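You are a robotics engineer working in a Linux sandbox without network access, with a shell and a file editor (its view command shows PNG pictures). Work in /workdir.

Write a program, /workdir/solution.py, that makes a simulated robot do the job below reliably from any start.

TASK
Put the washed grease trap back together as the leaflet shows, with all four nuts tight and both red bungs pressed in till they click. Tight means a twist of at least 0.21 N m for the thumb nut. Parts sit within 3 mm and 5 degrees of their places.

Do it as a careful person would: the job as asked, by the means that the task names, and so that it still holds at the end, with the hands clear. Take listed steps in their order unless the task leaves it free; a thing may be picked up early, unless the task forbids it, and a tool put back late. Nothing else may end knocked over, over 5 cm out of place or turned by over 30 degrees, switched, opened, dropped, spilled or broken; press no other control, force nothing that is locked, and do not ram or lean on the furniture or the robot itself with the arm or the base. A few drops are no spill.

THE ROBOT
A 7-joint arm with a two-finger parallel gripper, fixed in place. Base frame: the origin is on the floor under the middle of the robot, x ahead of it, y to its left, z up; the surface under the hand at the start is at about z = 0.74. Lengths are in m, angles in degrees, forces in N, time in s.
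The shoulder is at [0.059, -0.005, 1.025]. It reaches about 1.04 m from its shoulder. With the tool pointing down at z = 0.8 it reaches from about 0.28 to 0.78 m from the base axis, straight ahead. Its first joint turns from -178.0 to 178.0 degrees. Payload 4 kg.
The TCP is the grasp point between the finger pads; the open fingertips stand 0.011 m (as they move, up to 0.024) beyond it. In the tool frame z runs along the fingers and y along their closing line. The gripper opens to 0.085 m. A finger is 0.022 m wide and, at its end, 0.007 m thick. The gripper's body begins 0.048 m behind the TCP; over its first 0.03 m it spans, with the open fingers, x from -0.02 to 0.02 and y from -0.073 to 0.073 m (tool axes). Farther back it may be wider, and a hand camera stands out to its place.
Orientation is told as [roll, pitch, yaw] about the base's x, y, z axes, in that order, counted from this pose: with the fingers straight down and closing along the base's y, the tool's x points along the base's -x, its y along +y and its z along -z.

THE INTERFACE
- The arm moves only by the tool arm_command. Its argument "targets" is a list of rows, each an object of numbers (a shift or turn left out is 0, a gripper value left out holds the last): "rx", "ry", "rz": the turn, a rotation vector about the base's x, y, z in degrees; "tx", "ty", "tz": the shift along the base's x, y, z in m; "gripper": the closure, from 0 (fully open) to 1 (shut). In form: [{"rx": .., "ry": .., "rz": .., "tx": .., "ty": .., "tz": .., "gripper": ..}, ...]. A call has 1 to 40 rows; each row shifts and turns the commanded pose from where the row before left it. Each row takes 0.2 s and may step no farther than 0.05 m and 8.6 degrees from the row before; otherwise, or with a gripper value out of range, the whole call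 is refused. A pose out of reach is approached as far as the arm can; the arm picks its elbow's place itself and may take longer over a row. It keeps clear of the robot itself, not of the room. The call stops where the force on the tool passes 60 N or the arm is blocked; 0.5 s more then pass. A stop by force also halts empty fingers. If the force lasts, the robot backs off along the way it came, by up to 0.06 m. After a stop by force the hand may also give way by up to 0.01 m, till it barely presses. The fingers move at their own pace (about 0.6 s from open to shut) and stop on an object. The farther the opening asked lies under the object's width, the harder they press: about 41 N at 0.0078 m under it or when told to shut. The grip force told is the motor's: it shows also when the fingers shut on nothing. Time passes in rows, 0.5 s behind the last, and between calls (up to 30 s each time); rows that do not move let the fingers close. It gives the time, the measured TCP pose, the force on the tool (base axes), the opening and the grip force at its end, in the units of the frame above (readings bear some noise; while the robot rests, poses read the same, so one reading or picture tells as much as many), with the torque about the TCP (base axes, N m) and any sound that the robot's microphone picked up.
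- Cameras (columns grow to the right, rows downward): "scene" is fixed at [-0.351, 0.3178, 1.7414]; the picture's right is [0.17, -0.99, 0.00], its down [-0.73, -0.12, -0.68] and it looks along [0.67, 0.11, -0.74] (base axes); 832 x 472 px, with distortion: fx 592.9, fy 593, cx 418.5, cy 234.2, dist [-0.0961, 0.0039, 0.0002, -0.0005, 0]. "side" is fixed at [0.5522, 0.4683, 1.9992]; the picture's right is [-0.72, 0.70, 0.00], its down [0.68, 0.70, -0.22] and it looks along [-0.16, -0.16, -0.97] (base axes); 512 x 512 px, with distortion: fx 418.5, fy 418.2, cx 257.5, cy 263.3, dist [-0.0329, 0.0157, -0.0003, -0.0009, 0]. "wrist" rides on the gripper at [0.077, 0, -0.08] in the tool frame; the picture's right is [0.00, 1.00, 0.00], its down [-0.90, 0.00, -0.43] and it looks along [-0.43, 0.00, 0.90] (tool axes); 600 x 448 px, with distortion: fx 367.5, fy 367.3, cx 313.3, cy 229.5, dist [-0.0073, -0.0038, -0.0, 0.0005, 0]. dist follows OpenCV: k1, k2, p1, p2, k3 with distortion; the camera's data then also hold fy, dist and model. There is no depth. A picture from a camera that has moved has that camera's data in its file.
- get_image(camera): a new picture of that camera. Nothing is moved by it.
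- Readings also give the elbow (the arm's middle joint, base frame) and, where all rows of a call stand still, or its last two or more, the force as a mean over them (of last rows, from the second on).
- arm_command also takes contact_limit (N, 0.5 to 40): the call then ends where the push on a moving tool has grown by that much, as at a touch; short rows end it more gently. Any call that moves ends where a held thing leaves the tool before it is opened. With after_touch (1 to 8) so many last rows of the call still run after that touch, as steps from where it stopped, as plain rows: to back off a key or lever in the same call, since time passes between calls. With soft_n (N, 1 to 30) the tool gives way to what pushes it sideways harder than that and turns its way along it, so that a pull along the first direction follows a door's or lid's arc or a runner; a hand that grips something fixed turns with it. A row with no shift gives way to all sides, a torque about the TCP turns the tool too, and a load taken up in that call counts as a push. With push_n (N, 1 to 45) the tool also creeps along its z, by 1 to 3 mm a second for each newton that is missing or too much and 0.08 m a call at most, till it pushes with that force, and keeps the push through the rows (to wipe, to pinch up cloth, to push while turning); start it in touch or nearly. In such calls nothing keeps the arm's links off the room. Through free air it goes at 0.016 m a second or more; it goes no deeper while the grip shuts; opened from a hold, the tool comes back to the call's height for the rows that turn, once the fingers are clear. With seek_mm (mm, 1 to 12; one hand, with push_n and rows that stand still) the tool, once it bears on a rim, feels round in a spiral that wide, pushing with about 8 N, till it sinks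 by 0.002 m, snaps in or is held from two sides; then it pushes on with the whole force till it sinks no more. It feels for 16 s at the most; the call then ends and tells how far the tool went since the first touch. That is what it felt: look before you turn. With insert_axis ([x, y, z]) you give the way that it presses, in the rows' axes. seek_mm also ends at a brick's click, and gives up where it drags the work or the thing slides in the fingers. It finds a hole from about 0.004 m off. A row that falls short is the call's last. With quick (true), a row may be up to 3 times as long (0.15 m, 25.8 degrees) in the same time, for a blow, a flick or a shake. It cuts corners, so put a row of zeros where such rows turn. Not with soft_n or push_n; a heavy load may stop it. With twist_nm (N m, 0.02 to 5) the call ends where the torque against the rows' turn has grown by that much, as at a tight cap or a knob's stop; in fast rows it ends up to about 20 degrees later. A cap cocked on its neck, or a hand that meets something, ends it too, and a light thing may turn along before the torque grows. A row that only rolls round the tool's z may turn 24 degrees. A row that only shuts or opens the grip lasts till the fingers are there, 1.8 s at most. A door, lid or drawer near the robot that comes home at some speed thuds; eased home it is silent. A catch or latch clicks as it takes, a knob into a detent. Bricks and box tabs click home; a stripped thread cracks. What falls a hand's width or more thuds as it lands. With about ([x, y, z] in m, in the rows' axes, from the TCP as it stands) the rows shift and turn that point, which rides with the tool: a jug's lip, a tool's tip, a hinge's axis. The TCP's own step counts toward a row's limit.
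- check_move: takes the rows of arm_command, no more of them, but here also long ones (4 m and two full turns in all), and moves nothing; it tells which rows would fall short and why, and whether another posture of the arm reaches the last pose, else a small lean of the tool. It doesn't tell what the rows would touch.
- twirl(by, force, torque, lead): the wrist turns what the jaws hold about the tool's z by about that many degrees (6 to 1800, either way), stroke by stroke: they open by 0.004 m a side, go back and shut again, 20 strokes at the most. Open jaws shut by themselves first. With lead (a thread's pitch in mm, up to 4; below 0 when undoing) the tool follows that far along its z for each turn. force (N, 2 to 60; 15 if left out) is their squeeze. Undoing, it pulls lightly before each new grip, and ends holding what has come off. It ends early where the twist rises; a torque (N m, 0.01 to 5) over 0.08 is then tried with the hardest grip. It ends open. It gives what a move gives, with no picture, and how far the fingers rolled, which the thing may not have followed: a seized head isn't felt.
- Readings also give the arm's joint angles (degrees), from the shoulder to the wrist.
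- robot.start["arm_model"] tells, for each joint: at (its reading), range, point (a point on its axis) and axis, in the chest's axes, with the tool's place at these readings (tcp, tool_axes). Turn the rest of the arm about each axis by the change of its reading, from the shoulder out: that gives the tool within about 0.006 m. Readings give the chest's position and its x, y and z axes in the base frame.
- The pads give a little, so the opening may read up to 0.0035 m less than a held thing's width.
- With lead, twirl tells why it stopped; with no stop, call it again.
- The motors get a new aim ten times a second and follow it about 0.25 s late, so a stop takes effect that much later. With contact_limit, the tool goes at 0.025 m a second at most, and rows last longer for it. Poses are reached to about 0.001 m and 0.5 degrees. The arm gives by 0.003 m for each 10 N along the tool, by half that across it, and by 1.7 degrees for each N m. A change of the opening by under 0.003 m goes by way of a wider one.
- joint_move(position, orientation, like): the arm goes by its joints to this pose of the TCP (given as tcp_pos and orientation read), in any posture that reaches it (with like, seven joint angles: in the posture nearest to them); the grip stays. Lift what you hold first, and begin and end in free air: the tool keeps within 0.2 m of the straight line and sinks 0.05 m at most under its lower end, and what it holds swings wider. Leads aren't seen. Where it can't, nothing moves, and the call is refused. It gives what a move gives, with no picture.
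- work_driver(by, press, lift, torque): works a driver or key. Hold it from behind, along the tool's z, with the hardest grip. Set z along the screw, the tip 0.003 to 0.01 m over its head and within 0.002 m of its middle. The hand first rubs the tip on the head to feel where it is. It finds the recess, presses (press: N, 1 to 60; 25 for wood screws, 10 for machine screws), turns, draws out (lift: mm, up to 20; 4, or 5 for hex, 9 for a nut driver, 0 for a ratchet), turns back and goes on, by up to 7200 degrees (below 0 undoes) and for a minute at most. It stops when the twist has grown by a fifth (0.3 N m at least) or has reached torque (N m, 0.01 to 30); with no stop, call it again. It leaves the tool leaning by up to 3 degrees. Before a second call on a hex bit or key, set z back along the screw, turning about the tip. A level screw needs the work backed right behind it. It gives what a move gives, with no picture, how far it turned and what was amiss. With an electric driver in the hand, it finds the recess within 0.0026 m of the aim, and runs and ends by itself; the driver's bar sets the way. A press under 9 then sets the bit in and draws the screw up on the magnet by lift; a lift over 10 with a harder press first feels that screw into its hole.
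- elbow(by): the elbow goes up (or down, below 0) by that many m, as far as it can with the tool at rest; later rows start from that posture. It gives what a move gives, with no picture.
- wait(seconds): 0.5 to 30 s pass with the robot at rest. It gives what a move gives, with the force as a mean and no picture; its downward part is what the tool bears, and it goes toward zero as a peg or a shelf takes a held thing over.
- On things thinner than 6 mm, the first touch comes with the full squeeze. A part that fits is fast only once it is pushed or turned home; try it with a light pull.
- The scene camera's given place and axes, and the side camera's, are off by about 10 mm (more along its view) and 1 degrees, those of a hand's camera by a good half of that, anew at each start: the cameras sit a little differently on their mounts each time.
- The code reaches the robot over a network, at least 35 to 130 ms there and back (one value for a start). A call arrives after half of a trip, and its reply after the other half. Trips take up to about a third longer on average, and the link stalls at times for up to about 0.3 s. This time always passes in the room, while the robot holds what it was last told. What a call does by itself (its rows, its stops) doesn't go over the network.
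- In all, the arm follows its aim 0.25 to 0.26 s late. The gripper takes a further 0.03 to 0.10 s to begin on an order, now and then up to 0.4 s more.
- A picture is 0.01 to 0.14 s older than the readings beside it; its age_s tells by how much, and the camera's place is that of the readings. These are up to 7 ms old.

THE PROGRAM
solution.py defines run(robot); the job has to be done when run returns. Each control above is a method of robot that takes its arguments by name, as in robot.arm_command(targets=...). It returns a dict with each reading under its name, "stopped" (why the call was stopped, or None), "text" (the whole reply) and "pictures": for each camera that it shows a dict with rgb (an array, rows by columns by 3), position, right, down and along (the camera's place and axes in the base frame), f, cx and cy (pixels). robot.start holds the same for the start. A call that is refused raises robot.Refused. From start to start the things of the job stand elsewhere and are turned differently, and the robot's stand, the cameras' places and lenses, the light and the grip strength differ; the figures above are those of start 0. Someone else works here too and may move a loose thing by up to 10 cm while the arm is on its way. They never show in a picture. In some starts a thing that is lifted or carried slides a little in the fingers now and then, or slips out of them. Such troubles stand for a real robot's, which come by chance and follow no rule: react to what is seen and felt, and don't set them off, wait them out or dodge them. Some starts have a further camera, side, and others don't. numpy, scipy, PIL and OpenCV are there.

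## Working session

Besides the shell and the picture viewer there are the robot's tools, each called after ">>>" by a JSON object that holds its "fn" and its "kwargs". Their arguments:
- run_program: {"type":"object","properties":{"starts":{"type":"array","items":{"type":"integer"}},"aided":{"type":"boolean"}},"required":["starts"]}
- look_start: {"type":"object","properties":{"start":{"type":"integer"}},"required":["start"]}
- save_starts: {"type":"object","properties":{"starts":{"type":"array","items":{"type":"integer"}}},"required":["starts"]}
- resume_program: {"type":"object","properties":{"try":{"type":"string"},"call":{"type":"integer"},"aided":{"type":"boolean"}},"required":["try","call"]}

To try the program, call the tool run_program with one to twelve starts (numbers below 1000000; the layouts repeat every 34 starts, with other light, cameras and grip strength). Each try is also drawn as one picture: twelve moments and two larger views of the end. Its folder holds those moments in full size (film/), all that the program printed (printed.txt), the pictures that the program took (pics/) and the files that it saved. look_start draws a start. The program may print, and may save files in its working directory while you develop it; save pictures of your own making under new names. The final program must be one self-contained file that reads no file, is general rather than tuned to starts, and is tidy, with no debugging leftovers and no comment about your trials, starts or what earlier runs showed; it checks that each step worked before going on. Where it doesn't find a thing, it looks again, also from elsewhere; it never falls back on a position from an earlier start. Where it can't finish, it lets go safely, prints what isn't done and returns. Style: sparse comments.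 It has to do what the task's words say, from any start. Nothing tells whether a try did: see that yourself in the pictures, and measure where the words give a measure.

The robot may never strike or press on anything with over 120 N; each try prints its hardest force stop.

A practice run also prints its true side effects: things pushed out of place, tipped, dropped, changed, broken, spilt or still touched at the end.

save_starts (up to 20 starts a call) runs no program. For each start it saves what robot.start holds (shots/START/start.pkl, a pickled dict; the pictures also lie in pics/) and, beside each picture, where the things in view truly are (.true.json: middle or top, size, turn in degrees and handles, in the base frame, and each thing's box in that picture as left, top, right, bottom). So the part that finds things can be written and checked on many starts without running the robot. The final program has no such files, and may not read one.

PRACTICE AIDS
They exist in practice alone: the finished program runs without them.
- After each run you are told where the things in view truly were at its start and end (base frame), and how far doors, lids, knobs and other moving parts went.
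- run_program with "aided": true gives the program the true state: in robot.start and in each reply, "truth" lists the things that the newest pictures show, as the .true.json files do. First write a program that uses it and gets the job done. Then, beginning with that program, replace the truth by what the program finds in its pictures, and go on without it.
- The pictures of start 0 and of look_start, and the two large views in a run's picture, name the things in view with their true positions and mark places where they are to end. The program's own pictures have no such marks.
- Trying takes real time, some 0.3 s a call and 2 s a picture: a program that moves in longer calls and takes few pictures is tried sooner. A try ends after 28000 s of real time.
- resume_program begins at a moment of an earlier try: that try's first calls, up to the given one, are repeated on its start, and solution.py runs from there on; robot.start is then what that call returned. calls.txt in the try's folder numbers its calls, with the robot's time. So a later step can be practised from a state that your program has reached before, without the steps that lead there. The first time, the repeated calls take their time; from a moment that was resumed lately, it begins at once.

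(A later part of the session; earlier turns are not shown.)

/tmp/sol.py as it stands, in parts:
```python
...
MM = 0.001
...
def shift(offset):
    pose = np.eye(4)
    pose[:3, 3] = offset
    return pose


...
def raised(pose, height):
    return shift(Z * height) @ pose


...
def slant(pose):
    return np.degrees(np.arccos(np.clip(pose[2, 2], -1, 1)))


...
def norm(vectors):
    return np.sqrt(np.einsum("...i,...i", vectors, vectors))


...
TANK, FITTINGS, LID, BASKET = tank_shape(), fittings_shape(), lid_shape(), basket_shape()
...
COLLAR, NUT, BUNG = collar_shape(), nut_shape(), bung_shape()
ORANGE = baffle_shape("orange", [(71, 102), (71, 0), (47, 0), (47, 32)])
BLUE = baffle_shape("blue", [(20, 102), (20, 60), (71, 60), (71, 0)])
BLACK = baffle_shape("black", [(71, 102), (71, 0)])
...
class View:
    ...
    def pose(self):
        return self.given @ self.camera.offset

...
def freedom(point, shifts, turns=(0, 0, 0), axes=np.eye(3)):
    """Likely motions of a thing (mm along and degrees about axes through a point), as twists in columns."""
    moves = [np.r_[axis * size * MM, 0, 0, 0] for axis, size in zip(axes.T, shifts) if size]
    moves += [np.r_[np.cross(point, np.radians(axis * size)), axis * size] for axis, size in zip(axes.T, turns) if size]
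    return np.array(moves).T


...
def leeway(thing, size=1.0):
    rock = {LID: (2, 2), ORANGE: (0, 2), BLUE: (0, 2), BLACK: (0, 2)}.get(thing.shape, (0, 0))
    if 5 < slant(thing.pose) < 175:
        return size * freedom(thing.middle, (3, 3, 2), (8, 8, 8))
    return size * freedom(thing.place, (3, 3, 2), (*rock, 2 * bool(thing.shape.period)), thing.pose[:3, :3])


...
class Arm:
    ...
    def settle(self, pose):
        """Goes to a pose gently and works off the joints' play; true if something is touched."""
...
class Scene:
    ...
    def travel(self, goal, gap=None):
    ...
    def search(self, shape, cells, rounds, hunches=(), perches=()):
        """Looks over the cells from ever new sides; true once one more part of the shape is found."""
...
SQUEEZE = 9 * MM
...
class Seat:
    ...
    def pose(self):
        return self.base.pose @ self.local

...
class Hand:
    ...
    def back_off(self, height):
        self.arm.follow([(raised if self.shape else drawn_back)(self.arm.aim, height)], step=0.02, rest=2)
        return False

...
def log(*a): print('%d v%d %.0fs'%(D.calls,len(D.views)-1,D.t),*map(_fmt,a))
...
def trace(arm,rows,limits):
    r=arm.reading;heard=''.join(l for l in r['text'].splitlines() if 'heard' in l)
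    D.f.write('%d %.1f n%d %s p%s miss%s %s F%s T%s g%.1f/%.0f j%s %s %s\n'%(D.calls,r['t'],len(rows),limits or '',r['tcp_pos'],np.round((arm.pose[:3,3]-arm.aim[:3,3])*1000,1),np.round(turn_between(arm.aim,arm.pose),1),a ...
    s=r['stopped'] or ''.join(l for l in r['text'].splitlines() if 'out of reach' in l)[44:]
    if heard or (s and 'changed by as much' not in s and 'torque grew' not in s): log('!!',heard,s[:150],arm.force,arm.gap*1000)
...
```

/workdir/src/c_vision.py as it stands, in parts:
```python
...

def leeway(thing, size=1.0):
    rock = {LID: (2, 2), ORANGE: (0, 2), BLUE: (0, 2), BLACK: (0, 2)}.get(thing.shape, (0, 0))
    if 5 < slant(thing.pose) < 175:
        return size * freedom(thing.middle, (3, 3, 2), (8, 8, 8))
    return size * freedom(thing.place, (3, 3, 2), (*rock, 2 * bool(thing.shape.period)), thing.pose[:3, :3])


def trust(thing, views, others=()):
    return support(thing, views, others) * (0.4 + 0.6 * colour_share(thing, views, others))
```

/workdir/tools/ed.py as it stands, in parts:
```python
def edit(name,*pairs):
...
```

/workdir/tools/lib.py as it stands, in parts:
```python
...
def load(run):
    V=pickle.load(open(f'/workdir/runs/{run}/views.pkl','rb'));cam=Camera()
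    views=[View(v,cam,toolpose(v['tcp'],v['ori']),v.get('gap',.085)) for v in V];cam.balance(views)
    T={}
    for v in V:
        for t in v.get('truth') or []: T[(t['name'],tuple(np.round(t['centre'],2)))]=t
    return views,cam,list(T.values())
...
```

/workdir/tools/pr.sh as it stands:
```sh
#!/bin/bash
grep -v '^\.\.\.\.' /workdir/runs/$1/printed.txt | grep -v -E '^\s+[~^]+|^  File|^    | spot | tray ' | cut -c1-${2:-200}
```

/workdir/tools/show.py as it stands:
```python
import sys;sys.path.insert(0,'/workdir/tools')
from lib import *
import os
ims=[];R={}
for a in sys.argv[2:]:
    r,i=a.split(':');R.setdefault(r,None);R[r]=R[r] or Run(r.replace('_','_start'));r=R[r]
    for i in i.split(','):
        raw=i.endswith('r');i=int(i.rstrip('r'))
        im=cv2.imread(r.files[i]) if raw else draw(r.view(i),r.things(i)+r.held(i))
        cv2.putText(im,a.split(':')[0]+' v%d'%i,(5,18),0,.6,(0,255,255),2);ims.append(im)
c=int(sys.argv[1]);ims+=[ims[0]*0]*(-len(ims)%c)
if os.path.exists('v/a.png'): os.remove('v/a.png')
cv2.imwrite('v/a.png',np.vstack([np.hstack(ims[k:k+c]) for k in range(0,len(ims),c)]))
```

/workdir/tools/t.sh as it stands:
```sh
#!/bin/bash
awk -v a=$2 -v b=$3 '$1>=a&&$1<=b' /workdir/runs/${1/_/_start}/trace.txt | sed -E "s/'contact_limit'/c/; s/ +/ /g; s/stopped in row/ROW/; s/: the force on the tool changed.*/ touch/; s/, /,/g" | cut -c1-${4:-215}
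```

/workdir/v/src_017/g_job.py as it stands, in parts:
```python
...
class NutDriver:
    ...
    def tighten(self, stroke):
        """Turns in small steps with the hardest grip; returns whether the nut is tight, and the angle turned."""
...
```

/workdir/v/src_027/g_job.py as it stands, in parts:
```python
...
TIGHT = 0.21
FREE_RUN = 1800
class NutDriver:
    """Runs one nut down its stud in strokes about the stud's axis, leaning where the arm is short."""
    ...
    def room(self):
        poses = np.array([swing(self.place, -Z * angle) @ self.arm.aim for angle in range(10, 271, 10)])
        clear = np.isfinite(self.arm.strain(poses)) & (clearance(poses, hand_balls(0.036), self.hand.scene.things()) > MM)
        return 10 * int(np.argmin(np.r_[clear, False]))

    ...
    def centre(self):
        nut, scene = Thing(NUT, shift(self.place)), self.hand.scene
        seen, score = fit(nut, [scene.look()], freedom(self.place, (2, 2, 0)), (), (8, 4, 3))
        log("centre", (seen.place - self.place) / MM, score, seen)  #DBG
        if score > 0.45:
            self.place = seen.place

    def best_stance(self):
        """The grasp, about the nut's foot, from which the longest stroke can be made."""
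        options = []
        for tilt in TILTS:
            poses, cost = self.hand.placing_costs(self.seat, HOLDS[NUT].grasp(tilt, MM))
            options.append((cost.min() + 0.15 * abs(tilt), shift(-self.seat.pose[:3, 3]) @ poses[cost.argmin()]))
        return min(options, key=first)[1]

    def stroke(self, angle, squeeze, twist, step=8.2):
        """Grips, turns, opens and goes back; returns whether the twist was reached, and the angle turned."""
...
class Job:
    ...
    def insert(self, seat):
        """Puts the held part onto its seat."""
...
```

```bash
cd /workdir; cat > tools/nutang.py <<'EOF'
# total true turn of each nut from first touch to the end, against grip force
import sys,glob,pickle,re,numpy as np
R=[]
for r in sys.argv[1:]:
  for d in sorted(glob.glob(f'/workdir/runs/{r}_start*')):
    H=pickle.load(open(d+'/log.pkl','rb'))['hist'];T=open(d+'/printed.txt').read().splitlines()
    g=np.mean([float(l.split()[5]) for l in T if ' grip ' in l])
    ev=[(int(l.split()[0]),l) for l in T if re.search(' nut touch|NOTE tight|FAILED nut',l)]
    for (c0,l0),(c1,l1) in zip(ev,ev[1:]):
        if 'touch' in l0 and 'touch' not in l1:
            def nut(c):
                h=min((h for h in H if h[2] is not None),key=lambda h:abs(h[0]-c));n=[t for t in h[5] if 'nut' in t['name'] and np.linalg.norm(np.subtract(t['centre'],h[2]))<.04]
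                return n[0] if n and abs(h[0]-c)<2 else None
            a,b=nut(c0),nut(c1)
            if a and b: R.append((round(g),round((a['yaw']-b['yaw'])%360),l1.split()[5] if 'tight' in l1 else 'X',d.split('/')[-1].replace('start','')))
R.sort()
import itertools
for g,x in itertools.groupby(R,key=lambda r:r[0]): print(g,' '.join('%s(%s)'%(r[1],r[2]) for r in x))
EOF
python3 tools/nutang.py 020 021 024 028; python3 - <<'EOF'
import pickle,numpy as np
H=pickle.load(open('/workdir/runs/028_start2/log.pkl','rb'))['hist']
o=[]
for h in H:
    if h[2] is not None and 340<h[0]<1790:
        n=[t for t in h[5] if 'nut' in t['name'] and np.linalg.norm(np.subtract(t['centre'],h[2]))<.04]
        if n and (not o or o[-1][1]!=n[0]['yaw']): o.append((h[0],n[0]['yaw']))
print(o[:60]);print(n or H[400][5][-1])
EOF
```

```text
18 172(0.235)
19 170(0.22) 171(0.235) 171(0.235) 172(0.235) 172(0.235) 172(0.26)
20 174(0.26) 174(0.26) 175(0.26)
21 169(0.26) 174(0.22) 174(0.235)
22 173(0.3)
23 169(0.3) 172(0.3) 189(0.3)
24 173(0.3)
25 170(0.3) 171(0.3) 173(0.235) 173(0.3) 174(0.26) 176(0.22)
26 171(0.3) 172(0.3) 174(0.3) 175(0.3) 178(0.235) 180(0.22)
27 171(0.3) 171(0.3) 172(0.3) 172(0.3) 173(0.3) 174(0.3) 174(0.3) 174(0.3) 175(0.3) 175(0.3) 176(0.3) 182(0.235)
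28 170(0.3) 172(0.3) 174(0.3)
29 170(0.3) 172(0.3) 173(0.3) 173(0.3) 174(0.3) 174(0.3) 175(0.3) 176(0.3) 178(0.235)
30 172(0.3) 174(0.3) 176(0.3) 178(0.3) 181(0.235) 184(0.3)
31 171(0.3) 171(0.3) 173(0.3) 175(0.3) 175(0.3) 176(0.3)
32 168(0.3) 172(0.3) 177(0.3)
33 167(0.3) 172(0.3) 173(0.3) 173(0.3) 174(0.3) 174(0.3)
34 171(0.3) 173(0.3) 176(0.3) 179(0.3)
35 172(0.3) 173(0.3) 173(0.3) 174(0.3) 177(0.3) 179(0.26) 187(0.3)
37 176(0.3)
39 166(0.3) 172(0.3) 174(0.3)
40 168(0.3) 173(0.3) 175(0.3) 178(0.3) 178(0.3)
41 178(0.3) 190(0.3) 191(0.3)
[(341, -5.0), (343, -3.0), (346, -122.0), (356, 118.0), (360, -2.0), (364, -122.0), (368, 118.0), (372, -2.0), (376, -122.0), (380, 118.0), (383, 117.0), (384, -2.0), (388, -122.0), (392, 118.0), (396, -2.0), (400, -122.0), (404, 118.0), (408, -2.0), (416, -122.0), (420, -176.0), (424, -177.0), (440, -178.0), (456, -179.0), (472, -180.0), (486, 180.0), (494, 179.0), (521, 178.0), (556, 177.0), (598, 176.0), (646, 175.0), (706, 174.0), (707, 175.0), (710, 174.0), (776, 173.0), (915, 172.0), (1007, 171.0), (1017, 172.0), (1022, 171.0), (1102, 170.0), (1103, 171.0), (1106, 170.0), (1253, 169.0), (1256, 170.0), (1257, 169.0), (1371, 168.0), (1475, 167.0), (1614, 166.0), (1771, 165.0), (1772, 166.0), (1775, 165.0)]
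{'name': 'thumb nut', 'centre': [0.41, 0.335, 0.751], 'size': [0.028, 0.028, 0.015], 'yaw': 20.0, 'tilt': 0, 'foot_top_z': [0.744, 0.759]}
```

```bash
cd /workdir; ls runs | grep -E '^0(09|10|19|23)' | tr '\n' ' '; for r in 009 010; do grep -v '^\.\.\.' runs/${r}_*/printed.txt | cut -c1-110 | awk 'NR<=400' | grep -v -i 'stops so far' | wc -l; done; grep -v '^\.\.\.' runs/009_*/printed.txt | cut -c1-120 | tail -62 | head -50
```

```text
009_start1 010_start1 019_start18 023_start20 83
59
stroke 303.1 [0.5597, 0.1592, 0.8942] [0.0, 35.0, 144.6] F [-1.9, -2.0, 0.4] [-0.03, 0.09, -0.01] g 0.0275 10.3 []
grip 0.038 304.1 [0.5609, 0.1602, 0.893] [0.0, 35.1, 145.1] F [-0.59, -0.73, -0.13] [0.01, 0.0, -0.01] g 0.0378 0.1 []
back 307.5 [0.564, 0.1456, 0.8941] [0.4, 35.1, -114.8] F [0.4, -0.5, 0.1] [0.01, 0.0, -0.01] g 0.0378 0.1 []
go [0.5641 0.1462 0.8931] 308.3 [0.5646, 0.1472, 0.8916] [0.3, 35.1, -115.1] F [0.1, -0.4, 0.7] [-0.03, 0.04, -0.01] g 0
grip 0.0245 309.4 [0.5635, 0.1476, 0.8916] [0.1, 35.1, -115.0] F [-1.63, 0.2, 0.66] [0.0, 0.0, 0.03] g 0.0281 8.0 []
stroke 312.7 [0.5602, 0.159, 0.8938] [0.0, 35.4, 144.6] F [-1.9, -3.3, -1.0] [-0.13, 0.1, -0.06] g 0.0274 8.7 []
grip 0.038 314.2 [0.5603, 0.1592, 0.8942] [-0.3, 35.5, 144.3] F [-0.38, -0.37, -0.86] [-0.01, 0.0, 0.01] g 0.0381 0.1 []
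back 317.5 [0.5647, 0.1464, 0.8924] [0.6, 35.0, -114.8] F [-0.5, 0.0, -0.3] [0.0, 0.02, 0.0] g 0.0381 0.0 []
go [0.5641 0.1462 0.8931] 318.3 [0.5639, 0.1465, 0.8922] [0.4, 34.9, -115.1] F [0.0, 0.2, -0.3] [0.0, 0.03, 0.01] g 0.03
grip 0.0245 319.4 [0.5631, 0.1469, 0.8925] [0.3, 34.9, -115.0] F [-1.46, -0.21, 0.0] [0.01, 0.0, -0.02] g 0.028 8.7 []
stroke 322.8 [0.5595, 0.1595, 0.8949] [-0.4, 35.1, 144.5] F [-3.6, -4.1, 0.8] [-0.05, 0.07, -0.05] g 0.0273 8.8 []
grip 0.038 324.3 [0.5596, 0.1597, 0.8954] [-0.6, 35.3, 144.2] F [0.2, -0.83, -1.28] [0.03, -0.02, 0.01] g 0.0384 0.1 []
back 327.6 [0.5639, 0.1473, 0.8938] [0.6, 35.0, -114.9] F [0.1, -0.3, 0.5] [0.02, -0.02, -0.01] g 0.0384 0.1 []
go [0.5641 0.1462 0.8931] 328.4 [0.5644, 0.1453, 0.8919] [0.4, 35.0, -115.2] F [0.3, 0.0, -0.7] [0.0, -0.01, -0.02] g 0.
grip 0.0245 329.5 [0.5627, 0.1461, 0.8921] [-0.2, 35.0, -115.1] F [-1.9, 0.36, 1.05] [-0.01, 0.02, 0.14] g 0.0283 10.6 [
stroke 332.8 [0.5606, 0.1586, 0.8933] [0.1, 35.1, 145.0] F [-1.3, -1.1, 0.7] [-0.1, 0.05, 0.04] g 0.0278 9.8 []
grip 0.038 333.8 [0.5605, 0.1586, 0.8924] [0.1, 35.1, 144.9] F [-0.61, -0.25, 0.34] [0.0, 0.01, -0.01] g 0.0384 0.1 []
back 337.2 [0.5642, 0.1454, 0.8923] [0.4, 35.1, -114.7] F [-0.3, -0.1, 0.1] [-0.02, 0.01, -0.01] g 0.0384 0.1 []
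go [0.5641 0.1462 0.8931] 338.0 [0.5639, 0.1462, 0.8933] [0.3, 35.1, -114.9] F [-0.2, -0.1, 0.6] [0.03, -0.01, 0.0] g 0.
grip 0.0245 339.0 [0.5628, 0.1465, 0.8928] [0.0, 35.0, -114.9] F [-1.7, 0.43, 0.18] [-0.02, 0.03, 0.06] g 0.0284 10.5 []
stroke 339.9 [0.5632, 0.1473, 0.8927] [-0.3, 35.2, -115.9] F [-0.7, 0.7, 0.2] [0.08, 0.08, 0.03] g 0.0284 11.0 ['stopped
grip 0.038 340.9 [0.5623, 0.1465, 0.8924] [-0.2, 35.2, -115.9] F [0.27, 0.6, -0.01] [0.0, 0.02, 0.02] g 0.0387 0.0 []
go [0.564  0.1462 0.8931] 341.8 [0.5645, 0.1465, 0.8939] [0.3, 35.0, -115.5] F [0.0, -0.8, -0.5] [-0.02, 0.0, -0.01] g 0
back 344.8 [0.5645, 0.1465, 0.8928] [0.3, 35.0, -115.5] F [0.2, 1.1, 0.2] [-0.02, -0.01, 0.01] g 0.0387 0.1 []
grip 0 346.0 [0.5628, 0.1472, 0.8931] [-0.1, 34.6, -115.1] F [-2.47, 0.28, 0.82] [-0.01, 0.05, 0.07] g 0.028 27.0 []
fine 346.9 [0.5623, 0.1474, 0.893] [-0.2, 34.9, -118.9] F [-3.5, 0.4, 0.9] [-0.01, 0.01, 0.24] g 0.028 26.1 []
fine 347.7 [0.5624, 0.1485, 0.8929] [0.1, 34.9, -123.0] F [-3.4, 1.9, 1.3] [0.0, -0.04, 0.18] g 0.028 27.0 []
fine 348.5 [0.5623, 0.1493, 0.8927] [-0.1, 35.0, -127.2] F [-2.1, 3.0, 0.2] [0.01, -0.04, 0.08] g 0.0275 26.6 []
fine 349.3 [0.5624, 0.1499, 0.8929] [0.1, 34.8, -131.3] F [-0.2, 4.4, 0.2] [0.04, -0.03, 0.06] g 0.0275 26.8 []
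fine 350.1 [0.5617, 0.1495, 0.8926] [0.1, 35.0, -135.1] F [-1.4, 3.1, 0.8] [0.0, -0.02, 0.07] g 0.0276 27.6 []
fine 351.0 [0.5606, 0.1495, 0.8925] [0.0, 34.9, -139.1] F [-3.0, 1.8, -0.7] [0.04, -0.02, 0.2] g 0.0266 27.0 []
fine 351.8 [0.5602, 0.1499, 0.8924] [0.0, 34.9, -142.9] F [-2.1, 2.9, 0.5] [-0.08, 0.01, 0.26] g 0.0266 26.7 []
fine 352.6 [0.5601, 0.1503, 0.8924] [-0.1, 34.8, -146.6] F [-1.9, 2.8, -0.4] [0.11, 0.03, 0.29] g 0.0271 26.7 []
fine 353.4 [0.5602, 0.1512, 0.8925] [-0.3, 34.7, -151.1] F [-2.4, 2.7, 0.3] [0.09, 0.05, 0.32] g 0.0271 26.8 []
fine 354.3 [0.5602, 0.1518, 0.8925] [0.2, 34.9, -155.0] F [-0.4, 3.4, 0.4] [0.01, 0.02, 0.29] g 0.0277 26.7 []
fine 355.1 [0.5596, 0.1519, 0.8924] [0.2, 34.9, -159.1] F [0.3, 3.8, 0.4] [-0.03, 0.03, 0.21] g 0.0281 27.2 []
fine 356.1 [0.5596, 0.1527, 0.8926] [0.2, 34.8, -163.0] F [-1.2, 1.5, -0.2] [-0.14, 0.03, 0.08] g 0.0281 26.9 []
fine 357.6 [0.5601, 0.153, 0.8929] [0.2, 34.7, -167.3] F [2.4, 2.5, -2.8] [-0.1, -0.05, -0.06] g 0.0275 26.3 []
fine 358.5 [0.5598, 0.1533, 0.893] [0.2, 34.8, -171.1] F [3.0, 1.7, -0.1] [-0.05, -0.01, -0.01] g 0.0275 26.6 []
fine 359.3 [0.5591, 0.1539, 0.8928] [0.4, 34.7, -174.9] F [1.5, 1.3, 0.3] [-0.14, -0.04, 0.05] g 0.0273 26.6 []
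fine 360.1 [0.5591, 0.1544, 0.8929] [0.1, 34.7, -179.0] F [-0.5, -0.1, -0.1] [-0.02, 0.0, 0.27] g 0.0273 27.0 []
fine 360.9 [0.5591, 0.1548, 0.8932] [0.0, 34.6, 177.1] F [-1.1, -0.7, -0.4] [0.08, 0.08, 0.22] g 0.0275 26.6 []
fine 361.8 [0.559, 0.1553, 0.8934] [0.0, 34.5, 173.3] F [-0.6, -0.9, -1.7] [0.08, 0.1, 0.14] g 0.0275 26.8 []
fine 362.6 [0.5594, 0.1562, 0.8935] [0.3, 34.8, 168.8] F [0.9, -2.1, 0.6] [0.06, 0.05, 0.12] g 0.0282 26.4 []
fine 363.4 [0.5598, 0.1565, 0.8935] [0.3, 34.9, 165.0] F [1.9, -1.8, -0.5] [-0.05, -0.01, 0.17] g 0.0282 27.4 []
fine 364.2 [0.5593, 0.1571, 0.8937] [0.3, 34.8, 160.9] F [0.0, -1.6, 0.6] [-0.06, 0.05, 0.08] g 0.0276 26.4 []
fine 365.1 [0.5593, 0.1577, 0.894] [0.4, 34.8, 157.1] F [0.3, -2.3, -0.4] [0.05, -0.02, -0.05] g 0.0276 26.7 []
grip 0.04 367.0 [0.5593, 0.1577, 0.8936] [0.4, 34.8, 157.0] F [0.05, -0.23, -0.55] [0.02, 0.01, -0.01] g 0.0403 0.1 []
go [0.5593 0.1577 0.96  ] 368.4 [0.5596, 0.1583, 0.9599] [0.2, 34.9, 156.6] F [-0.58, 0.07, 0.12] [0.02, 0.0, 0.0] g 0.0
go [0.4564 0.0462 0.96  ] 370.1 [0.4568, 0.0465, 0.9603] [-0.3, 0.3, 156.7] F [0.5, -1.3, -0.4] [0.06, 0.02, 0.0] g 0.0 
```

```bash
cd /workdir; grep -v '^\.\.\.' runs/010_*/printed.txt | cut -c1-90 | head -34; grep -v '^\.\.\.' runs/023_*/printed.txt | cut -c1-100 | tail -22
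```

```text
go [0.5679 0.1546 0.9278] 258.8 [0.5675, 0.1543, 0.9277] [-0.6, 0.0, 19.3] F [0.1, 0.1, 0.
go [0.568  0.1545 0.926 ] 262.9 [0.5683, 0.1544, 0.9266] [-0.1, 0.0, 150.1] F [0.4, 0.3, 0
go [0.568  0.1545 0.926 ] 266.9 [0.5672, 0.1547, 0.9257] [0.3, 0.1, -79.9] F [-0.2, -0.5, 
go [0.568  0.1545 0.926 ] 269.3 [0.5688, 0.155, 0.9261] [-0.2, 0.1, -9.8] F [0.5, 0.7, -0.
go [0.568  0.1545 0.901 ] 270.1 [0.5676, 0.1541, 0.8999] [-0.1, 0.0, -9.9] F [-0.4, 1.2, -
go [0.568  0.1545 0.896 ] 271.1 [0.5683, 0.1548, 0.8971] [0.0, -0.1, -10.0] F [-0.7, 1.3, 
grip 0.0245 272.3 [0.5682, 0.1541, 0.8964] [0.0, -0.1, -10.0] F [-0.22, -0.34, 0.21] [-0.0
run -100.3 T 0.01 [0.04, 0.01, -0.01] 0.0271 [(35.0, 0.87)]  
run 170.0 T -0.01 [0.02, -0.04, -0.02] 0.0271 [(-54.0, 0.87)]  
run 80.1 T -0.03 [-0.02, -0.07, -0.01] 0.0271 [(-144.0, 0.869)]  
grip 0.038 288.5 [0.5678, 0.1543, 0.8967] [0.3, 0.0, 80.2] F [-0.12, 0.02, 0.19] [-0.01, 0
back -9.8 T -0.01 [0.01, -0.02, -0.01] 0.0377 [(-144.0, 0.869)]  
grip 0.0245 299.0 [0.5688, 0.1541, 0.8972] [0.0, 0.0, -10.0] F [-0.13, -0.46, 0.34] [0.02,
light -19.9 T -0.01 [-0.04, 0.0, 0.01] 0.0272 [(-154.0, 0.869)]  
light -29.8 T -0.02 [-0.04, -0.04, 0.02] 0.0272 [(-164.0, 0.869)]  
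light -39.9 T 0.00 [-0.01, -0.02, 0.04] 0.0272 [(-174.0, 0.869)]  
light -50.0 T 0.01 [0.02, -0.02, 0.02] 0.0272 [(176.0, 0.869)]  
light -60.0 T -0.01 [-0.01, -0.02, 0.01] 0.0272 [(166.0, 0.869)]  
light -70.1 T -0.00 [-0.01, -0.02, 0.02] 0.0272 [(155.0, 0.869)]  
light -79.9 T -0.01 [-0.03, -0.01, 0.0] 0.0272 [(146.0, 0.869)]  
light -90.0 T 0.03 [0.02, 0.03, 0.04] 0.0272 [(136.0, 0.869)]  
grip 0 326.4 [0.5678, 0.1535, 0.897] [-0.1, 0.0, -90.1] F [-2.48, -1.56, 0.64] [-0.02, -0.
fine -91.9 T 0.03 [0.03, 0.01, 0.04] 0.0272 [(134.0, 0.869)]  
fine -94.1 T 0.05 [0.07, 0.03, 0.06] 0.0272 [(131.0, 0.869)]  
fine -95.6 T 0.08 [0.13, 0.1, 0.02] 0.0272 [(130.0, 0.869)]  
fine -97.8 T 0.07 [0.12, 0.06, 0.04] 0.0272 [(128.0, 0.869)]  
fine -99.5 T 0.06 [0.11, 0.08, -0.01] 0.0272 [(126.0, 0.869)]  
fine -101.6 T 0.06 [0.06, 0.08, 0.03] 0.0272 [(124.0, 0.869)]  
fine -103.4 T 0.12 [0.15, 0.11, 0.09] 0.0272 [(123.0, 0.869)]  
fine -105.5 T 0.09 [0.15, 0.11, 0.01] 0.0272 [(120.0, 0.869)]  
fine -107.4 T 0.13 [0.17, 0.13, 0.1] 0.0272 [(119.0, 0.869)]  
fine -109.4 T 0.14 [0.2, 0.13, 0.08] 0.0272 [(117.0, 0.869)]  
fine -111.4 T 0.15 [0.23, 0.09, 0.12] 0.0272 [(115.0, 0.869)]  
fine -113.3 T 0.16 [0.22, 0.14, 0.11] 0.0272 [(114.0, 0.869)]  

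back -24.9 [-129.0] 0.09 17.2  | -132 0.07; -134 0.12; -137 0.14; -139 0.14; -141 0.14; -144 0.21; -
back -25.0 [-132.0] -0.05 17.5  | -134 0.1; -136 0.13; -138 0.12; -140 0.15; -142 0.12; -144 0.16; -
plain -104.7 [-151.0] 0.01 17.6  | 
plain -104.8 [-151.0] 0.02 21.0  | 
shut -104.7 [-151.0] -0.06 21.7  | 
fast -134.9 [-152.0] -0.01 17.3  | 
fast -160.0 [-152.0] -0.04 18.4  | 
twirl -104.5 [-153.0] -0.04 0.1  | t: 786.6
tcp_pos: [0.3652, 0.3627, 0.8947]
orientation: [-0.2, -0.1, -104.5]
wrist_force: [0.1, 0.5, 1.0]
mean force: [0.12, -0.02, -1.09]
torque: [0.02, -0.02, -0.04]
finger_gap: 0.0409
grip_force: 0.1
joint angles: [64.4, 32.1, 22.6, 94.5, -14.3, 56.5, 38.5]
elbow: [0.1638, 0.2011, 1.3795]
chest p
```

```bash
cd /workdir; grep -v '^\.\.\.' runs/010_*/printed.txt | cut -c1-90 | sed -n 35,56p | awk '{print $1,$2,$4,$5,$6,$7,$9}' | tr '\n' '|'; echo; grep -v '^\.\.\.' runs/023_*/printed.txt | grep -E '^(back|tight|start|[a-z]+ -?[0-9.]+ \[)' | cut -c1-420 | head; ls tools | tr '\n' ' '
```

```text
fine -115.2 0.15 [0.24, 0.16, 0.06] [(112.0,|fine -117.3 0.18 [0.32, 0.12, 0.1] [(111.0,|fine -119.5 0.19 [0.28, 0.18, 0.11] [(110.0,|fine -121.3 0.16 [0.24, 0.12, 0.13] [(110.0,|fine -123.5 0.20 [0.23, 0.23, 0.13] [(110.0,|fine -125.3 0.12 [0.22, 0.08, 0.07] [(109.0,|fine -127.5 0.16 [0.24, 0.18, 0.05] [(109.0,|fine -129.5 0.17 [0.23, 0.14, 0.14] [(109.0,|fine -131.5 0.11 [0.15, 0.12, 0.06] [(109.0,|fine -133.5 0.13 [0.17, 0.09, 0.12] [(109.0,|fine -135.6 0.08 [0.08, 0.13, 0.02] [(109.0,|fine -137.7 0.03 [0.09, 0.01, -0.01] [(109.0,|grip 0.038 [0.5686, 0.1546, 0.897] [-0.1, -137.9]|open -136.9 0.02 [0.04, 0.01, 0.01] [(109.0,|grip 0 [0.5685, 0.1546, 0.8972] [-0.1, -136.9]|undo -135.3 -0.13 [-0.19, -0.14, -0.07] [(109.0,|undo -133.4 -0.14 [-0.23, -0.12, -0.06] [(109.0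,|undo -131.4 -0.10 [-0.19, -0.05, -0.07] [(110.0,|undo -129.3 -0.09 [-0.14, -0.06, -0.06] [(110.0,|undo -127.3 -0.09 [-0.14, -0.07, -0.07] [(110.0,|undo -125.2 -0.02 [-0.08, 0.01, 0.02] [(110.0,|undo -123.0 -0.04 [-0.08, -0.05, 0.0] [(110.0,|
back -24.9 [-129.0] 0.09 17.2  | -132 0.07; -134 0.12; -137 0.14; -139 0.14; -141 0.14; -144 0.21; -146 0.18; -148 0.21; -150 0.19; -151 0.26; -151 0.17; -152 0.13; -152 0.14; -152 0.12; -152 0.14; -152 0.06; -152 0.08; -152 0.02; -152 -0.04; -152 0.03; -152 0.15; -152 0.26; 
back -25.0 [-132.0] -0.05 17.5  | -134 0.1; -136 0.13; -138 0.12; -140 0.15; -142 0.12; -144 0.16; -146 0.22; -147 0.18; -148 0.2; -148 0.2; -148 0.17; -148 0.14; -149 0.08; -149 0.1; -149 0.07; -149 0.06; -149 -0.02; -149 -0.06; -149 0.03; -149 0.19; -149 0.23; -149 0.14; 
plain -104.7 [-151.0] 0.01 17.6  | 
plain -104.8 [-151.0] 0.02 21.0  | 
shut -104.7 [-151.0] -0.06 21.7  | 
fast -134.9 [-152.0] -0.01 17.3  | 
fast -160.0 [-152.0] -0.04 18.4  | 
twirl -104.5 [-153.0] -0.04 0.1  | t: 786.6
base0.py base1.py build.py ed.py ev.sh exp_drop.py lib.py lint.py meas.py mk.py mont.py moved.py nutang.py offplan.py offsurvey.py offtip.py op.sh plan.py pr.sh reach.py res.py show.py slides.py smoke.py t.sh tab.py world.py zoom.py 
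```

```bash
cd /workdir; cat > /tmp/t0.py <<'EOF'
import glob,re,numpy as np
R=[]
for f in glob.glob('/workdir/runs/02[0148]_start*/trace.txt'):
    L=open(f).read().splitlines()
    for a,b in zip(L,L[1:]):
        m=re.search(r"twist_nm': (0\.3|0\.26|0\.235|0\.22)\d*\}",b)
        if m:
            T=eval(re.search(r' T(\[[^]]*\])',a).group(1));g=float(re.search(r' g[\d.]+/(\d+)',a).group(1))
            R.append((g,float(m.group(1)),T[2],'torque grew' in b,'028_start2/' in f))
R=np.array(R)
for lo,hi in((0,21.5),(21.5,25),(25,30),(30,50)):
  for own in (0,1):
    r=R[(R[:,0]>=lo)&(R[:,0]<hi)&(R[:,4]==own)]
    if len(r)<5: continue
    x=r[:,1]+r[:,2]
    print(lo,hi,own,len(r),'T0 pct',np.percentile(r[:,2],[2,10,50,90,98]).round(2),' '.join('%.2f:%d/%d'%(e,r[(x>=e)&(x<e+.04),3].sum(),((x>=e)&(x<e+.04)).sum()) for e in np.arange(.12,.46,.04)))
EOF
python3 /tmp/t0.py
```

```text
0 21.5 0 68 T0 pct [-0.04 -0.03  0.    0.03  0.06] 0.12:0/0 0.16:2/2 0.20:11/12 0.24:18/29 0.28:7/16 0.32:2/4 0.36:0/0 0.40:0/0 0.44:0/0
0 21.5 1 138 T0 pct [-0.09 -0.05 -0.02  0.02  0.06] 0.12:0/2 0.16:0/24 0.20:3/55 0.24:1/26 0.28:0/26 0.32:0/4 0.36:0/1 0.40:0/0 0.44:0/0
21.5 25 0 54 T0 pct [-0.06 -0.03  0.    0.05  0.11] 0.12:0/0 0.16:0/0 0.20:2/6 0.24:17/19 0.28:10/13 0.32:3/8 0.36:0/1 0.40:0/1 0.44:0/0
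21.5 25 1 26 T0 pct [-0.12 -0.06 -0.01  0.04  0.06] 0.12:0/0 0.16:0/3 0.20:2/9 0.24:1/7 0.28:1/6 0.32:0/0 0.36:0/0 0.40:0/0 0.44:0/0
25 30 0 114 T0 pct [-0.05 -0.04  0.    0.04  0.06] 0.12:0/0 0.16:4/5 0.20:3/6 0.24:35/40 0.28:36/37 0.32:13/13 0.36:1/3 0.40:0/0 0.44:0/0
30 50 0 103 T0 pct [-0.07 -0.04  0.    0.04  0.06] 0.12:1/1 0.16:2/3 0.20:1/1 0.24:39/39 0.28:28/29 0.32:18/18 0.36:1/1 0.40:0/0 0.44:0/0
```

```bash
cd /workdir; for r in 023_start20 019_start18; do grep -n -E 'touch|pull|=====' runs/$r/printed.txt | cut -c1-110; python3 - <<EOF
import pickle,numpy as np
try:
  H=pickle.load(open('/workdir/runs/$r/log.pkl','rb'))['hist']
  o=[]
  for h in H:
    if h[2] is not None:
        n=[t for t in h[5] if 'nut' in t['name'] and np.linalg.norm(np.subtract(t['centre'],h[2]))<.04 and t['centre'][2]>.86]
        if n and (not o or o[-1][1]!=n[0]['yaw']): o.append((h[0],int(n[0]['yaw']),int(n[0]['centre'][2]*1000)))
  print(' '.join('%d:%d/%d'%x for x in o[:44]))
except Exception as e: print(e)
EOF
done; grep -v '^\.\.\.' runs/019_start18/printed.txt | tail -32 | cut -c1-150
```

```text
[Errno 2] No such file or directory: '/workdir/runs/023_start20/log.pkl'
429:46/876 439:45/876 459:44/876
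428 v1 751s centre [0.223 0.136 0.000] 0.767 <err -0.1 0.1 1.3 t0>
429 v1 753s start [[0.454 0.333 0.876] 46 0] 240
431 v1 756s TW 0.2 20.1 stopped in row 3: the torque grew by the amount asked; the commanded pose is now the measured one -0.13 [[0.454 0.333 0.876] 4
435 v1 761s TW 0.22 20.7 stopped in row 4: the torque grew by the amount asked; the commanded pose is now the measured one -0.11 [[0.454 0.333 0.876] 
439 v1 766s TW 0.24 21.4 stopped in row 5: the torque grew by the amount asked; the commanded pose is now the measured one -0.020 [[0.454 0.333 0.876]
443 v1 771s TW 0.26 21.6 stopped in row 4: the torque grew by the amount asked; the commanded pose is now the measured one -0.090 [[0.454 0.333 0.876]
447 v1 777s TW 0.28 21.8 stopped in row 4: the torque grew by the amount asked; the commanded pose is now the measured one 0.080 [[0.454 0.333 0.876] 
451 v1 785s TW 0.3 64 None -0.031 [[0.454 0.333 0.876] 45 0]
455 v1 794s TW 0.34 64 None 0.050 [[0.454 0.333 0.876] 45 0]
459 v1 802s FAST [[0.454 0.333 0.876] 44 0]
462 v1 814s TWIRL [[0.454 0.333 0.876] 44 0] t: 814.4
tcp_pos: [0.4535, 0.3333, 0.8953]
orientation: [-0.2, 0.2, -129.9]
wrist_force: [-0.1, 0.0, -0.1]
mean force: [0.06, 0.02, -0.03]
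torque: [-0.02, -0.02, -0.02]
finger_gap: 0.042
grip_force: 0.0
joint angles: [36.1, 36.0, -6.3, 85.1, 4.0, 58.9, 6.8]
elbow: [0.2643, 0.1406, 1.3648]
chest position: [-0.0002, 0.0002, 1.0247]
chest axes: [[1.0, 0.0, 0.0], [0.0, 1.0, 0.0], [0.0, 0.0, 1.0]]
fingers rolled: 60.0
strokes: 1
                                                                                                                                                      
462 v1 814s END left 5 real 80.6 cpu 1.11
```

```bash
cd /workdir; cat > /tmp/t1.py <<'EOF'
import sys,glob,pickle,re,numpy as np
R=[];S=[]
for d in sorted(glob.glob('/workdir/runs/02[0148]_start*')):
    H={h[0]:h for h in pickle.load(open(d+'/log.pkl','rb'))['hist']};P=open(d+'/printed.txt').read().splitlines()
    TR={int(l.split()[0]):l for l in open(d+'/trace.txt') if l[0].isdigit()}
    g=np.mean([float(l.split()[5]) for l in P if ' grip ' in l])
    ev=[(int(l.split()[0]),l) for l in P if re.search(' nut touch|NOTE tight',l)]
    def nut(c):
        h=H.get(c)
        if not h or h[2] is None: return None
        n=[t for t in h[5] if 'nut' in t['name'] and np.linalg.norm(np.subtract(t['centre'],h[2]))<.04]
        return n[0] if n else None
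    for (c0,l0),(c1,l1) in zip(ev,ev[1:]):
        if 'touch' in l0 and 'tight' in l1 and nut(c0):
            y=nut(c0)['yaw'];tot=0;seq=[]
            for c in range(c0+1,c1+1):
                n=nut(c)
                if not n: continue
                dl=(y-n['yaw']+20)%360-20;tot+=dl;y=n['yaw']
                if 'twist_nm' in TR.get(c,'') and tot>1880:
                    l=TR[c];T=np.array(eval(re.search(r' T(\[[^]]*\])',l).group(1)));F=np.array(re.search(r' F\[([^]]*)\]',l).group(1).split(),float)
                    Tz=T[2]+np.cross(np.subtract(H[c][2],n['centre']),F)[2];seq.append(int(tot-1800))
                    rows=int(l.split()[2][1:])
                    if 'grew' not in l and dl>rows*8.2-11: R.append((tot-1800,Tz))
            S.append((round(g),seq))
R=np.array(R)
for e in range(80,200,5):
    r=R[(R[:,0]>=e)&(R[:,0]<e+5)]
    if len(r): print(e,len(r),r[:,0].mean().round(1),r[:,1].mean().round(3),r[:,1].round(2)[:12])
S.sort()
for s in S[::4]: print(s,end=' ')
EOF
python3 /tmp/t1.py
```

```text
85 2 86.5 -0.03 [-0.03 -0.03]
90 3 91.0 -0.005 [-0.01  0.03 -0.03]
105 3 107.7 -0.003 [-0.    0.01 -0.01]
110 2 113.5 0.012 [0.02 0.01]
115 3 118.3 -0.018 [-0.05  0.01 -0.01]
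120 6 121.8 0.009 [-0.    0.02  0.04  0.02  0.01 -0.03]
125 1 128.0 -0.049 [-0.05]
130 3 131.7 -0.002 [-0.01  0.02 -0.01]
135 2 138.0 -0.022 [-0.02 -0.02]
145 3 147.7 0.013 [ 0.    0.06 -0.02]
150 2 151.5 0.027 [-0.    0.06]
(18, [159, 163, 171, 172, 172, 172]) (19, [158, 157, 172, 172, 172, 172]) (20, [161, 166, 173, 174, 174, 174]) (21, [162, 164, 172, 172, 173, 173, 174, 174, 174]) (23, [174, 182, 189, 189]) (25, [118, 174, 175, 175, 176, 176, 176]) (26, [87, 175, 176, 177, 177, 178, 178, 178, 179, 179, 179, 180, 180, 180, 180, 180]) (26, [162, 165, 169, 174]) (27, [157, 163, 170, 171]) (27, [160, 164, 173, 175]) (27, [162, 167, 172, 175]) (28, [160, 164, 172, 172]) (29, [157, 164, 169, 172]) (29, [163, 168, 172, 174]) (30, [157, 165, 170, 172]) (31, [159, 161, 169, 171]) (31, [162, 164, 171, 171]) (32, [163, 170, 177, 177]) (33, [160, 163, 172, 174]) (34, [159, 160, 170, 173]) (35, [113, 173, 176, 177]) (35, [160, 164, 171, 172]) (39, [159, 162, 171, 172]) (40, [158, 170, 172, 173]) (41, [148, 181, 188, 191]) 
```

```bash
cd /workdir
python3 - <<'EOF'
import sys;sys.path.insert(0,'tools')
from ed import edit
edit('g_','''TIGHT = 0.21
''','''SNUG, TIGHT, UTMOST = 0.18, 0.21, 0.38
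''',('''    def run_down(self, place):''','''

# ---------------------------------------------------------------- the job'''),'''    def tighten(self, length):
        """Pulls the nut up to a safe twist or as far as the pads hold; true if it then withstands the twist asked."""
        left = 720
        while left > 0:
            resisted, _ = self.stroke(length, SQUEEZE, UTMOST, 6.1)
            left -= 360 if resisted else length
        return any(self.stroke(length, SQUEEZE, TIGHT + 0.01)[0] for _ in range(720 // length))

    def run_down(self, place):
        """Spins the nut down with a light grip, then pulls it tight; returns the twist that it has withstood."""
        self.place, self.stance = place, self.best_stance()
        self.hand.back_off(0.025)
        self.hand.scene.travel(raised(shift(self.place) @ self.stance, 0.025), 0.038)
        self.centre()
        self.arm.settle(shift(self.place) @ self.stance)
        length, total, resisted, twist = max(30, self.room() // 30 * 30), 0, False, 0.0
        while total < 1.7 * FREE_RUN:
            firm = resisted or total + length / 2 > FREE_RUN
            resisted, angle = self.stroke(length, *((SQUEEZE, SNUG) if firm else (3.5 * MM, 0.14)))
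            total += max(angle, 30)
            if firm and resisted:
                if self.tighten(length):
                    log("NOTE tight", self.arm.reading["grip_force"], total)  #DBG
                    return TIGHT
                total, twist = total + 400, SNUG
        return twist
''','''            return NutDriver(self.hand, seat).run_down(part.place)
''','''            twist = NutDriver(self.hand, seat).run_down(part.place)
            self.slack_nuts += twist == SNUG
            return twist > 0
''','''        self.steps = []
''','''        self.steps, self.slack_nuts = [], 0
''','''        print("The grease trap is back together.")
''','''        print("The grease trap is back together.")
        if job.slack_nuts:
            print(f"Not proven tight: {job.slack_nuts} of the nuts, on which the pads slipped under {TIGHT} N m.")
''')
EOF
cat tools/ed.py | head -20; sed -n '/def tighten/,/^PRESS/p' src/g_job.py | tail -12;  tools/pr.sh 028_start13 130 | awk '$1>=66 && $1<=78' | cut -d' ' -f1,2,4-; tools/t.sh 028_13 67 75 | cut -c1-200;  tools/pr.sh 028_start20 130 | awk '$1>=144 && $1<=160' | cut -d' ' -f1,2,4-; tools/t.sh 028_20 146 154 | cut -c1-200
```

```text
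def edit(name,*pairs):
    import glob
    p=glob.glob(f'/workdir/src/{name}*')[0];t=open(p).read()
    for a,b in zip(pairs[::2],pairs[1::2]):
        if isinstance(a,tuple):
            assert t.count(a[0])==1,(name,a[0],t.count(a[0]));i=t.index(a[0]);j=t.index(a[1],i+len(a[0])) if a[1] else len(t);t=t[:i]+b+t[j:]
        else:
            assert t.count(a)==1,(name,a,t.count(a));t=t.replace(a,b)
    open(p,'w').write(t)
            if firm and resisted:
                if self.tighten(length):
                    log("NOTE tight", self.arm.reading["grip_force"], total)  #DBG
                    return TIGHT
                total, twist = total + 400, SNUG
        return twist


# ---------------------------------------------------------------- the job

PATIENCE = 4000
PRESS = 40
66 v23 likeliest standpipe 2 0.196 [0.122 0.478 0.758] 87.9 <err -13.6 28.3 2.5 t90>
66 v23 examine [0.179 0.455 0.749]
66 v23 likeliest standpipe 2 0.669 [0.136 0.45 0.756] 89.3 <err 0.3 -0.3 -0.0 t90>
66 v23 NOTE via 0.0 chosen 21.4 tilt 41 [11.4 0.000 58.3] 49.7 [0.136 0.45 0.756] 89.3
68 v24 refine standpipe [0.434 0.84 0.725] 89.4 0.706 <err 0.7 0.6 0.6 t90>
70 v25 refine standpipe [0.301 0.16 -0.007] 89.6 0.708 <err 1.0 0.8 0.5 t90>
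72 v25 find again standpipe
78 v27 likeliest standpipe 2 0.692 [0.136 0.45 0.756] 89.5 <err 0.2 -0.3 0.5 t90>
78 v27 examine [0.136 0.45 0.756]
78 v27 likeliest standpipe 2 0.698 [0.136 0.45 0.756] 89.5 <err 0.2 -0.3 0.5 t90>
78 v27 NOTE via 0.0 chosen 21.4 tilt 41 [11.4 0.000 58.3] 49.7 [0.136 0.45 0.756] 89.5
67 148.0 n26 p[0.1141,0.4388,0.8272] miss[ 0.4 0.3 -0.4] [-0.1 0.1 0. ] F[0.21 0.07 0.1 ] T[0.01,-0.02,0.02] g50.5/0 j[ 78 51 -49 118 86 78 21] 
69 150.3 n4 {c: 4} p[0.1173,0.433,0.7979] miss[ 0.3 0.7 -0.1] [-0.3 0.1 -0.1] F[-0.17 0.29 -0.38] T[0.0,0.0,0.02] g50.5/0 j[ 77 56 -48 128 100 78 0] 
71 152.4 n4 {c: 4} p[0.1143,0.4379,0.7712] miss[-0.8 0.2 3.7] [-0.6 -0.3 -0.1] F[-0.6 -0.5 1. ] T[-0.02,-0.01,0.02] g50.5/0 j[ 78 61 -45 131 109 81 -12] ROW 3 touch
72 154.1 n6 p[0.1237,0.4168,0.8422] miss[-0.4 1. 1.2] [ 0.1 -0.1 -0.2] F[ 0.04 -0.07 0.22] T[-0.01,0.0,0.02] g50.5/0 j[ 74 48 -51 135 100 77 -6] 
74 159.3 n10 p[0.1435,0.4515,0.9496] miss[-0.4 -0.5 -1.7] [ 0. -0.1 0.2] F[ 0.07 -0.35 0.4 ] T[0.01,0.01,-0.03] g85.2/0 j[ 44 36 -52 90 25 68 80] 
144 v47 likeliest cartridge 4 0.534 [0.075 0.447 0.753] 87.1 <err -0.5 -0.2 0.9 t90>
144 v47 NOTE via 0.0 chosen 19.5 tilt 31 [13.1 0.000 63.8] 41.6 [0.075 0.447 0.753] 87.1
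147 v48 refine cartridge [-0.529 -0.322 1.42] 88.7 0.735 <err -1.0 -0.5 1.1 t90>
149 v49 refine cartridge [-0.356 -0.143 0.102] 89.1 0.661 <err -1.4 -0.7 0.9 t90>
151 v50 refine cartridge [-0.329 -0.090 -0.109] 89.1 0.324 <err -1.7 -0.8 0.8 t90>
153 v50 find again cartridge
157 v52 likeliest cartridge 2 0.426 [0.076 0.446 0.751] 92.3 <err 0.4 -0.5 -0.6 t90>
157 v52 examine [0.076 0.446 0.751]
157 v52 likeliest cartridge 2 0.49 [0.075 0.446 0.755] 93.1 <err -1.1 -0.8 2.7 t90>
159 v53 likeliest cartridge 3 0.498 [0.076 0.447 0.753] 88.6 <err 0.2 0.0 1.1 t90>
146 294.8 n8 p[0.0907,0.4583,0.8267] miss[-0.5 0.6 -0.3] [-0.2 -0.2 0.1] F[-0.17 0.25 -0.17] T[0.03,0.03,-0.01] g41.8/0 j[ 60 53 -24 78 -4 73 -48] 
148 297.1 n4 {c: 4} p[0.0915,0.4578,0.7972] miss[ 0.6 -0.1 0.7] [0.2 0.1 0.1] F[-0.09 0.05 0.08] T[-0.03,0.01,0.0] g41.8/0 j[ 61 57 -23 77 -3 73 -48] 
150 299.4 n4 {c: 4} p[0.0917,0.4561,0.7658] miss[ 0.2 -0.2 -0.5] [ 0. -0.1 0.1] F[0.18 0.09 0.22] T[0.0,-0.02,-0.02] g41.8/0 j[ 61 60 -22 78 -3 69 -46] 
152 300.6 n5 {c: 4} p[0.0921,0.4568,0.7667] miss[ 3.1 -3.3 1.5] [14.8 8.3 0.3] F[ 0.3 -0.1 -0.4] T[0.02,0.01,-0.01] g41.8/0 j[ 63 61 -21 75 -3 72 -48] ROW 2 touch
153 302.3 n6 p[0.0883,0.4626,0.8379] miss[-0.7 0.2 1.2] [ 0. -0.1 -0.1] F[-0.15 0.02 0.53] T[-0.01,-0.03,0.02] g41.8/0 j[ 63 55 -22 73 -4 80 -51] 
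154 305.9 n14 p[0.0271,0.4722,0.9417] miss[-0.4 0.2 -1.4] [ 0. -0.1 -0.1] F[-0.16 -0.13 0.11] T[-0.01,0.0,-0.01] g85.2/0 j[ 108 40 4 74 15 84 -138] 
```

```bash
cd /workdir; python3 - <<'EOF'
import sys;sys.path.insert(0,'tools')
from ed import edit
edit('c_',('''def leeway(thing, size=1.0):''','''

def trust'''),'''def leeway(thing, size=1.0):
    rock = {LID: (2, 2), ORANGE: (0, 2), BLUE: (0, 2), BLACK: (0, 2)}.get(thing.shape, (0, 0))
    pivot, turns = (thing.middle, (8, 8, 8)) if 5 < slant(thing.pose) < 175 else (thing.place, (*rock, 2))
    turns = np.multiply(turns, (1, 1, bool(thing.shape.period)))
    return size * np.array([*freedom(pivot, (3, 3, 2)).T, *freedom(pivot, (), turns, thing.pose[:3, :3]).T]).T
''')
EOF
python3 tools/show.py 3 028_13:24,25 028_7:81,82 028_3:86,87; tools/pr.sh 028_start7 130 | awk '$1>=249 && $1<=290' | grep -v likeliest | cut -d' ' -f1,2,4- | head -16;  tools/pr.sh 028_start3 130 | awk '$1>=284 && $1<=320' | grep -v likeliest | cut -d' ' -f1,2,4-; tools/t.sh 028_3 286 290 | cut -c1-200
```

```text
249 v81 NOTE DROP bell [0.636 0.173 0.976] 7.56
250 v81 !! heard: thud  [-0.18 0.000 0.13] 28
250 v81 NOTE fault dropped on purpose <far>
252 v81 find again bell
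257 v83 examine [0.641 0.172 0.776]
259 v84 chosen 2.34 tilt 0 [0.000 0.000 70.5] 33.6 [0.641 0.173 0.776] 0.000
262 v85 refine bell [0.609 0.572 1.48] 0.000 0.433 <err 0.2 1.3 0.4 t0>
264 v86 refine bell [-0.094 -0.041 0.000] 0.000 0.333 <err 0.1 1.2 0.4 t0>
266 v87 refine bell [0.009 0.010 0.000] 0.000 0.000 <err 0.1 1.3 0.4 t0>
267 v87 find again bell
271 v89 examine [0.641 0.173 0.776]
275 v91 chosen 2.4 tilt 0 [0.000 0.000 70.5] 33.6 [0.641 0.173 0.776] 0.000
278 v92 refine bell [0.407 0.68 1.22] 0.000 0.477 <err 0.2 1.4 0.4 t0>
280 v93 refine bell [-0.073 -0.099 0.000] 0.000 0.287 <err 0.2 1.3 0.4 t0>
281 v93 find again bell
285 v95 examine [0.641 0.173 0.776]
284 v97 NOTE via -18.0 chosen 62.2 tilt 17 [18.1 0.000 29.2] 61.6 [0.662 0.098 0.772] 91
286 v98 refine bell [1.15 1.42 -0.575] 90.7 0.379 <err 1.0 1.8 -0.1 t90>
287 v98 find again bell
291 v100 examine [0.662 0.099 0.774]
295 v102 NOTE via -18.0 chosen 57.7 tilt 17 [18.1 0.000 29.2] 61.6 [0.662 0.099 0.774] 90.9
297 v103 refine bell [2.06 0.903 -2.05] 90.5 0.427 <err 1.3 1.9 -0.3 t90>
299 v103 find again bell
303 v105 examine [0.662 0.098 0.774]
307 v107 NOTE via 90.0 chosen 92.1 tilt -11 [-17.5 0.000 34.5] 61.6 [0.662 0.100 0.773] 92.9
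309 v108 refine bell [0.042 -1.64 -2.43] 90.5 0.444 <err 0.1 -0.2 -0.1 t90>
311 v109 refine bell [0.124 -0.213 -0.149] 90.5 0.522 <err 0.2 -0.5 -0.2 t90>
313 v109 find again bell
318 v111 examine [0.662 0.102 0.772]
320 v112 NOTE via 90.0 chosen 106 tilt -9 [-17.5 0.000 34.5] 61.6 [0.662 0.103 0.772] 91.3
287 546.1 n6 p[0.6547,0.1076,0.9216] miss[0.7 0.4 0.5] [ 0.1 -0.2 -0.1] F[0.04 0.09 0.4 ] T[-0.03,0.0,-0.02] g62.5/0 j[ 7 37 6 81 -20 51 -112] 
288 549.5 n13 p[0.6359,0.1518,0.9404] miss[-0.8 -0.6 -0. ] [ 0. 0.1 -0.2] F[ 0.01 -0.04 0.18] T[0.02,-0.04,0.0] g85.3/0 j[ 32 42 10 69 20 68 -92] 
290 551.8 n7 p[0.5685,0.1752,0.9081] miss[-0.9 0.6 1.3] [-0.1 0.1 -0.2] F[-0.12 -0.12 0.1 ] T[0.02,-0.01,0.02] g85.3/0 j[ 54 46 20 84 34 64 -117] 
```

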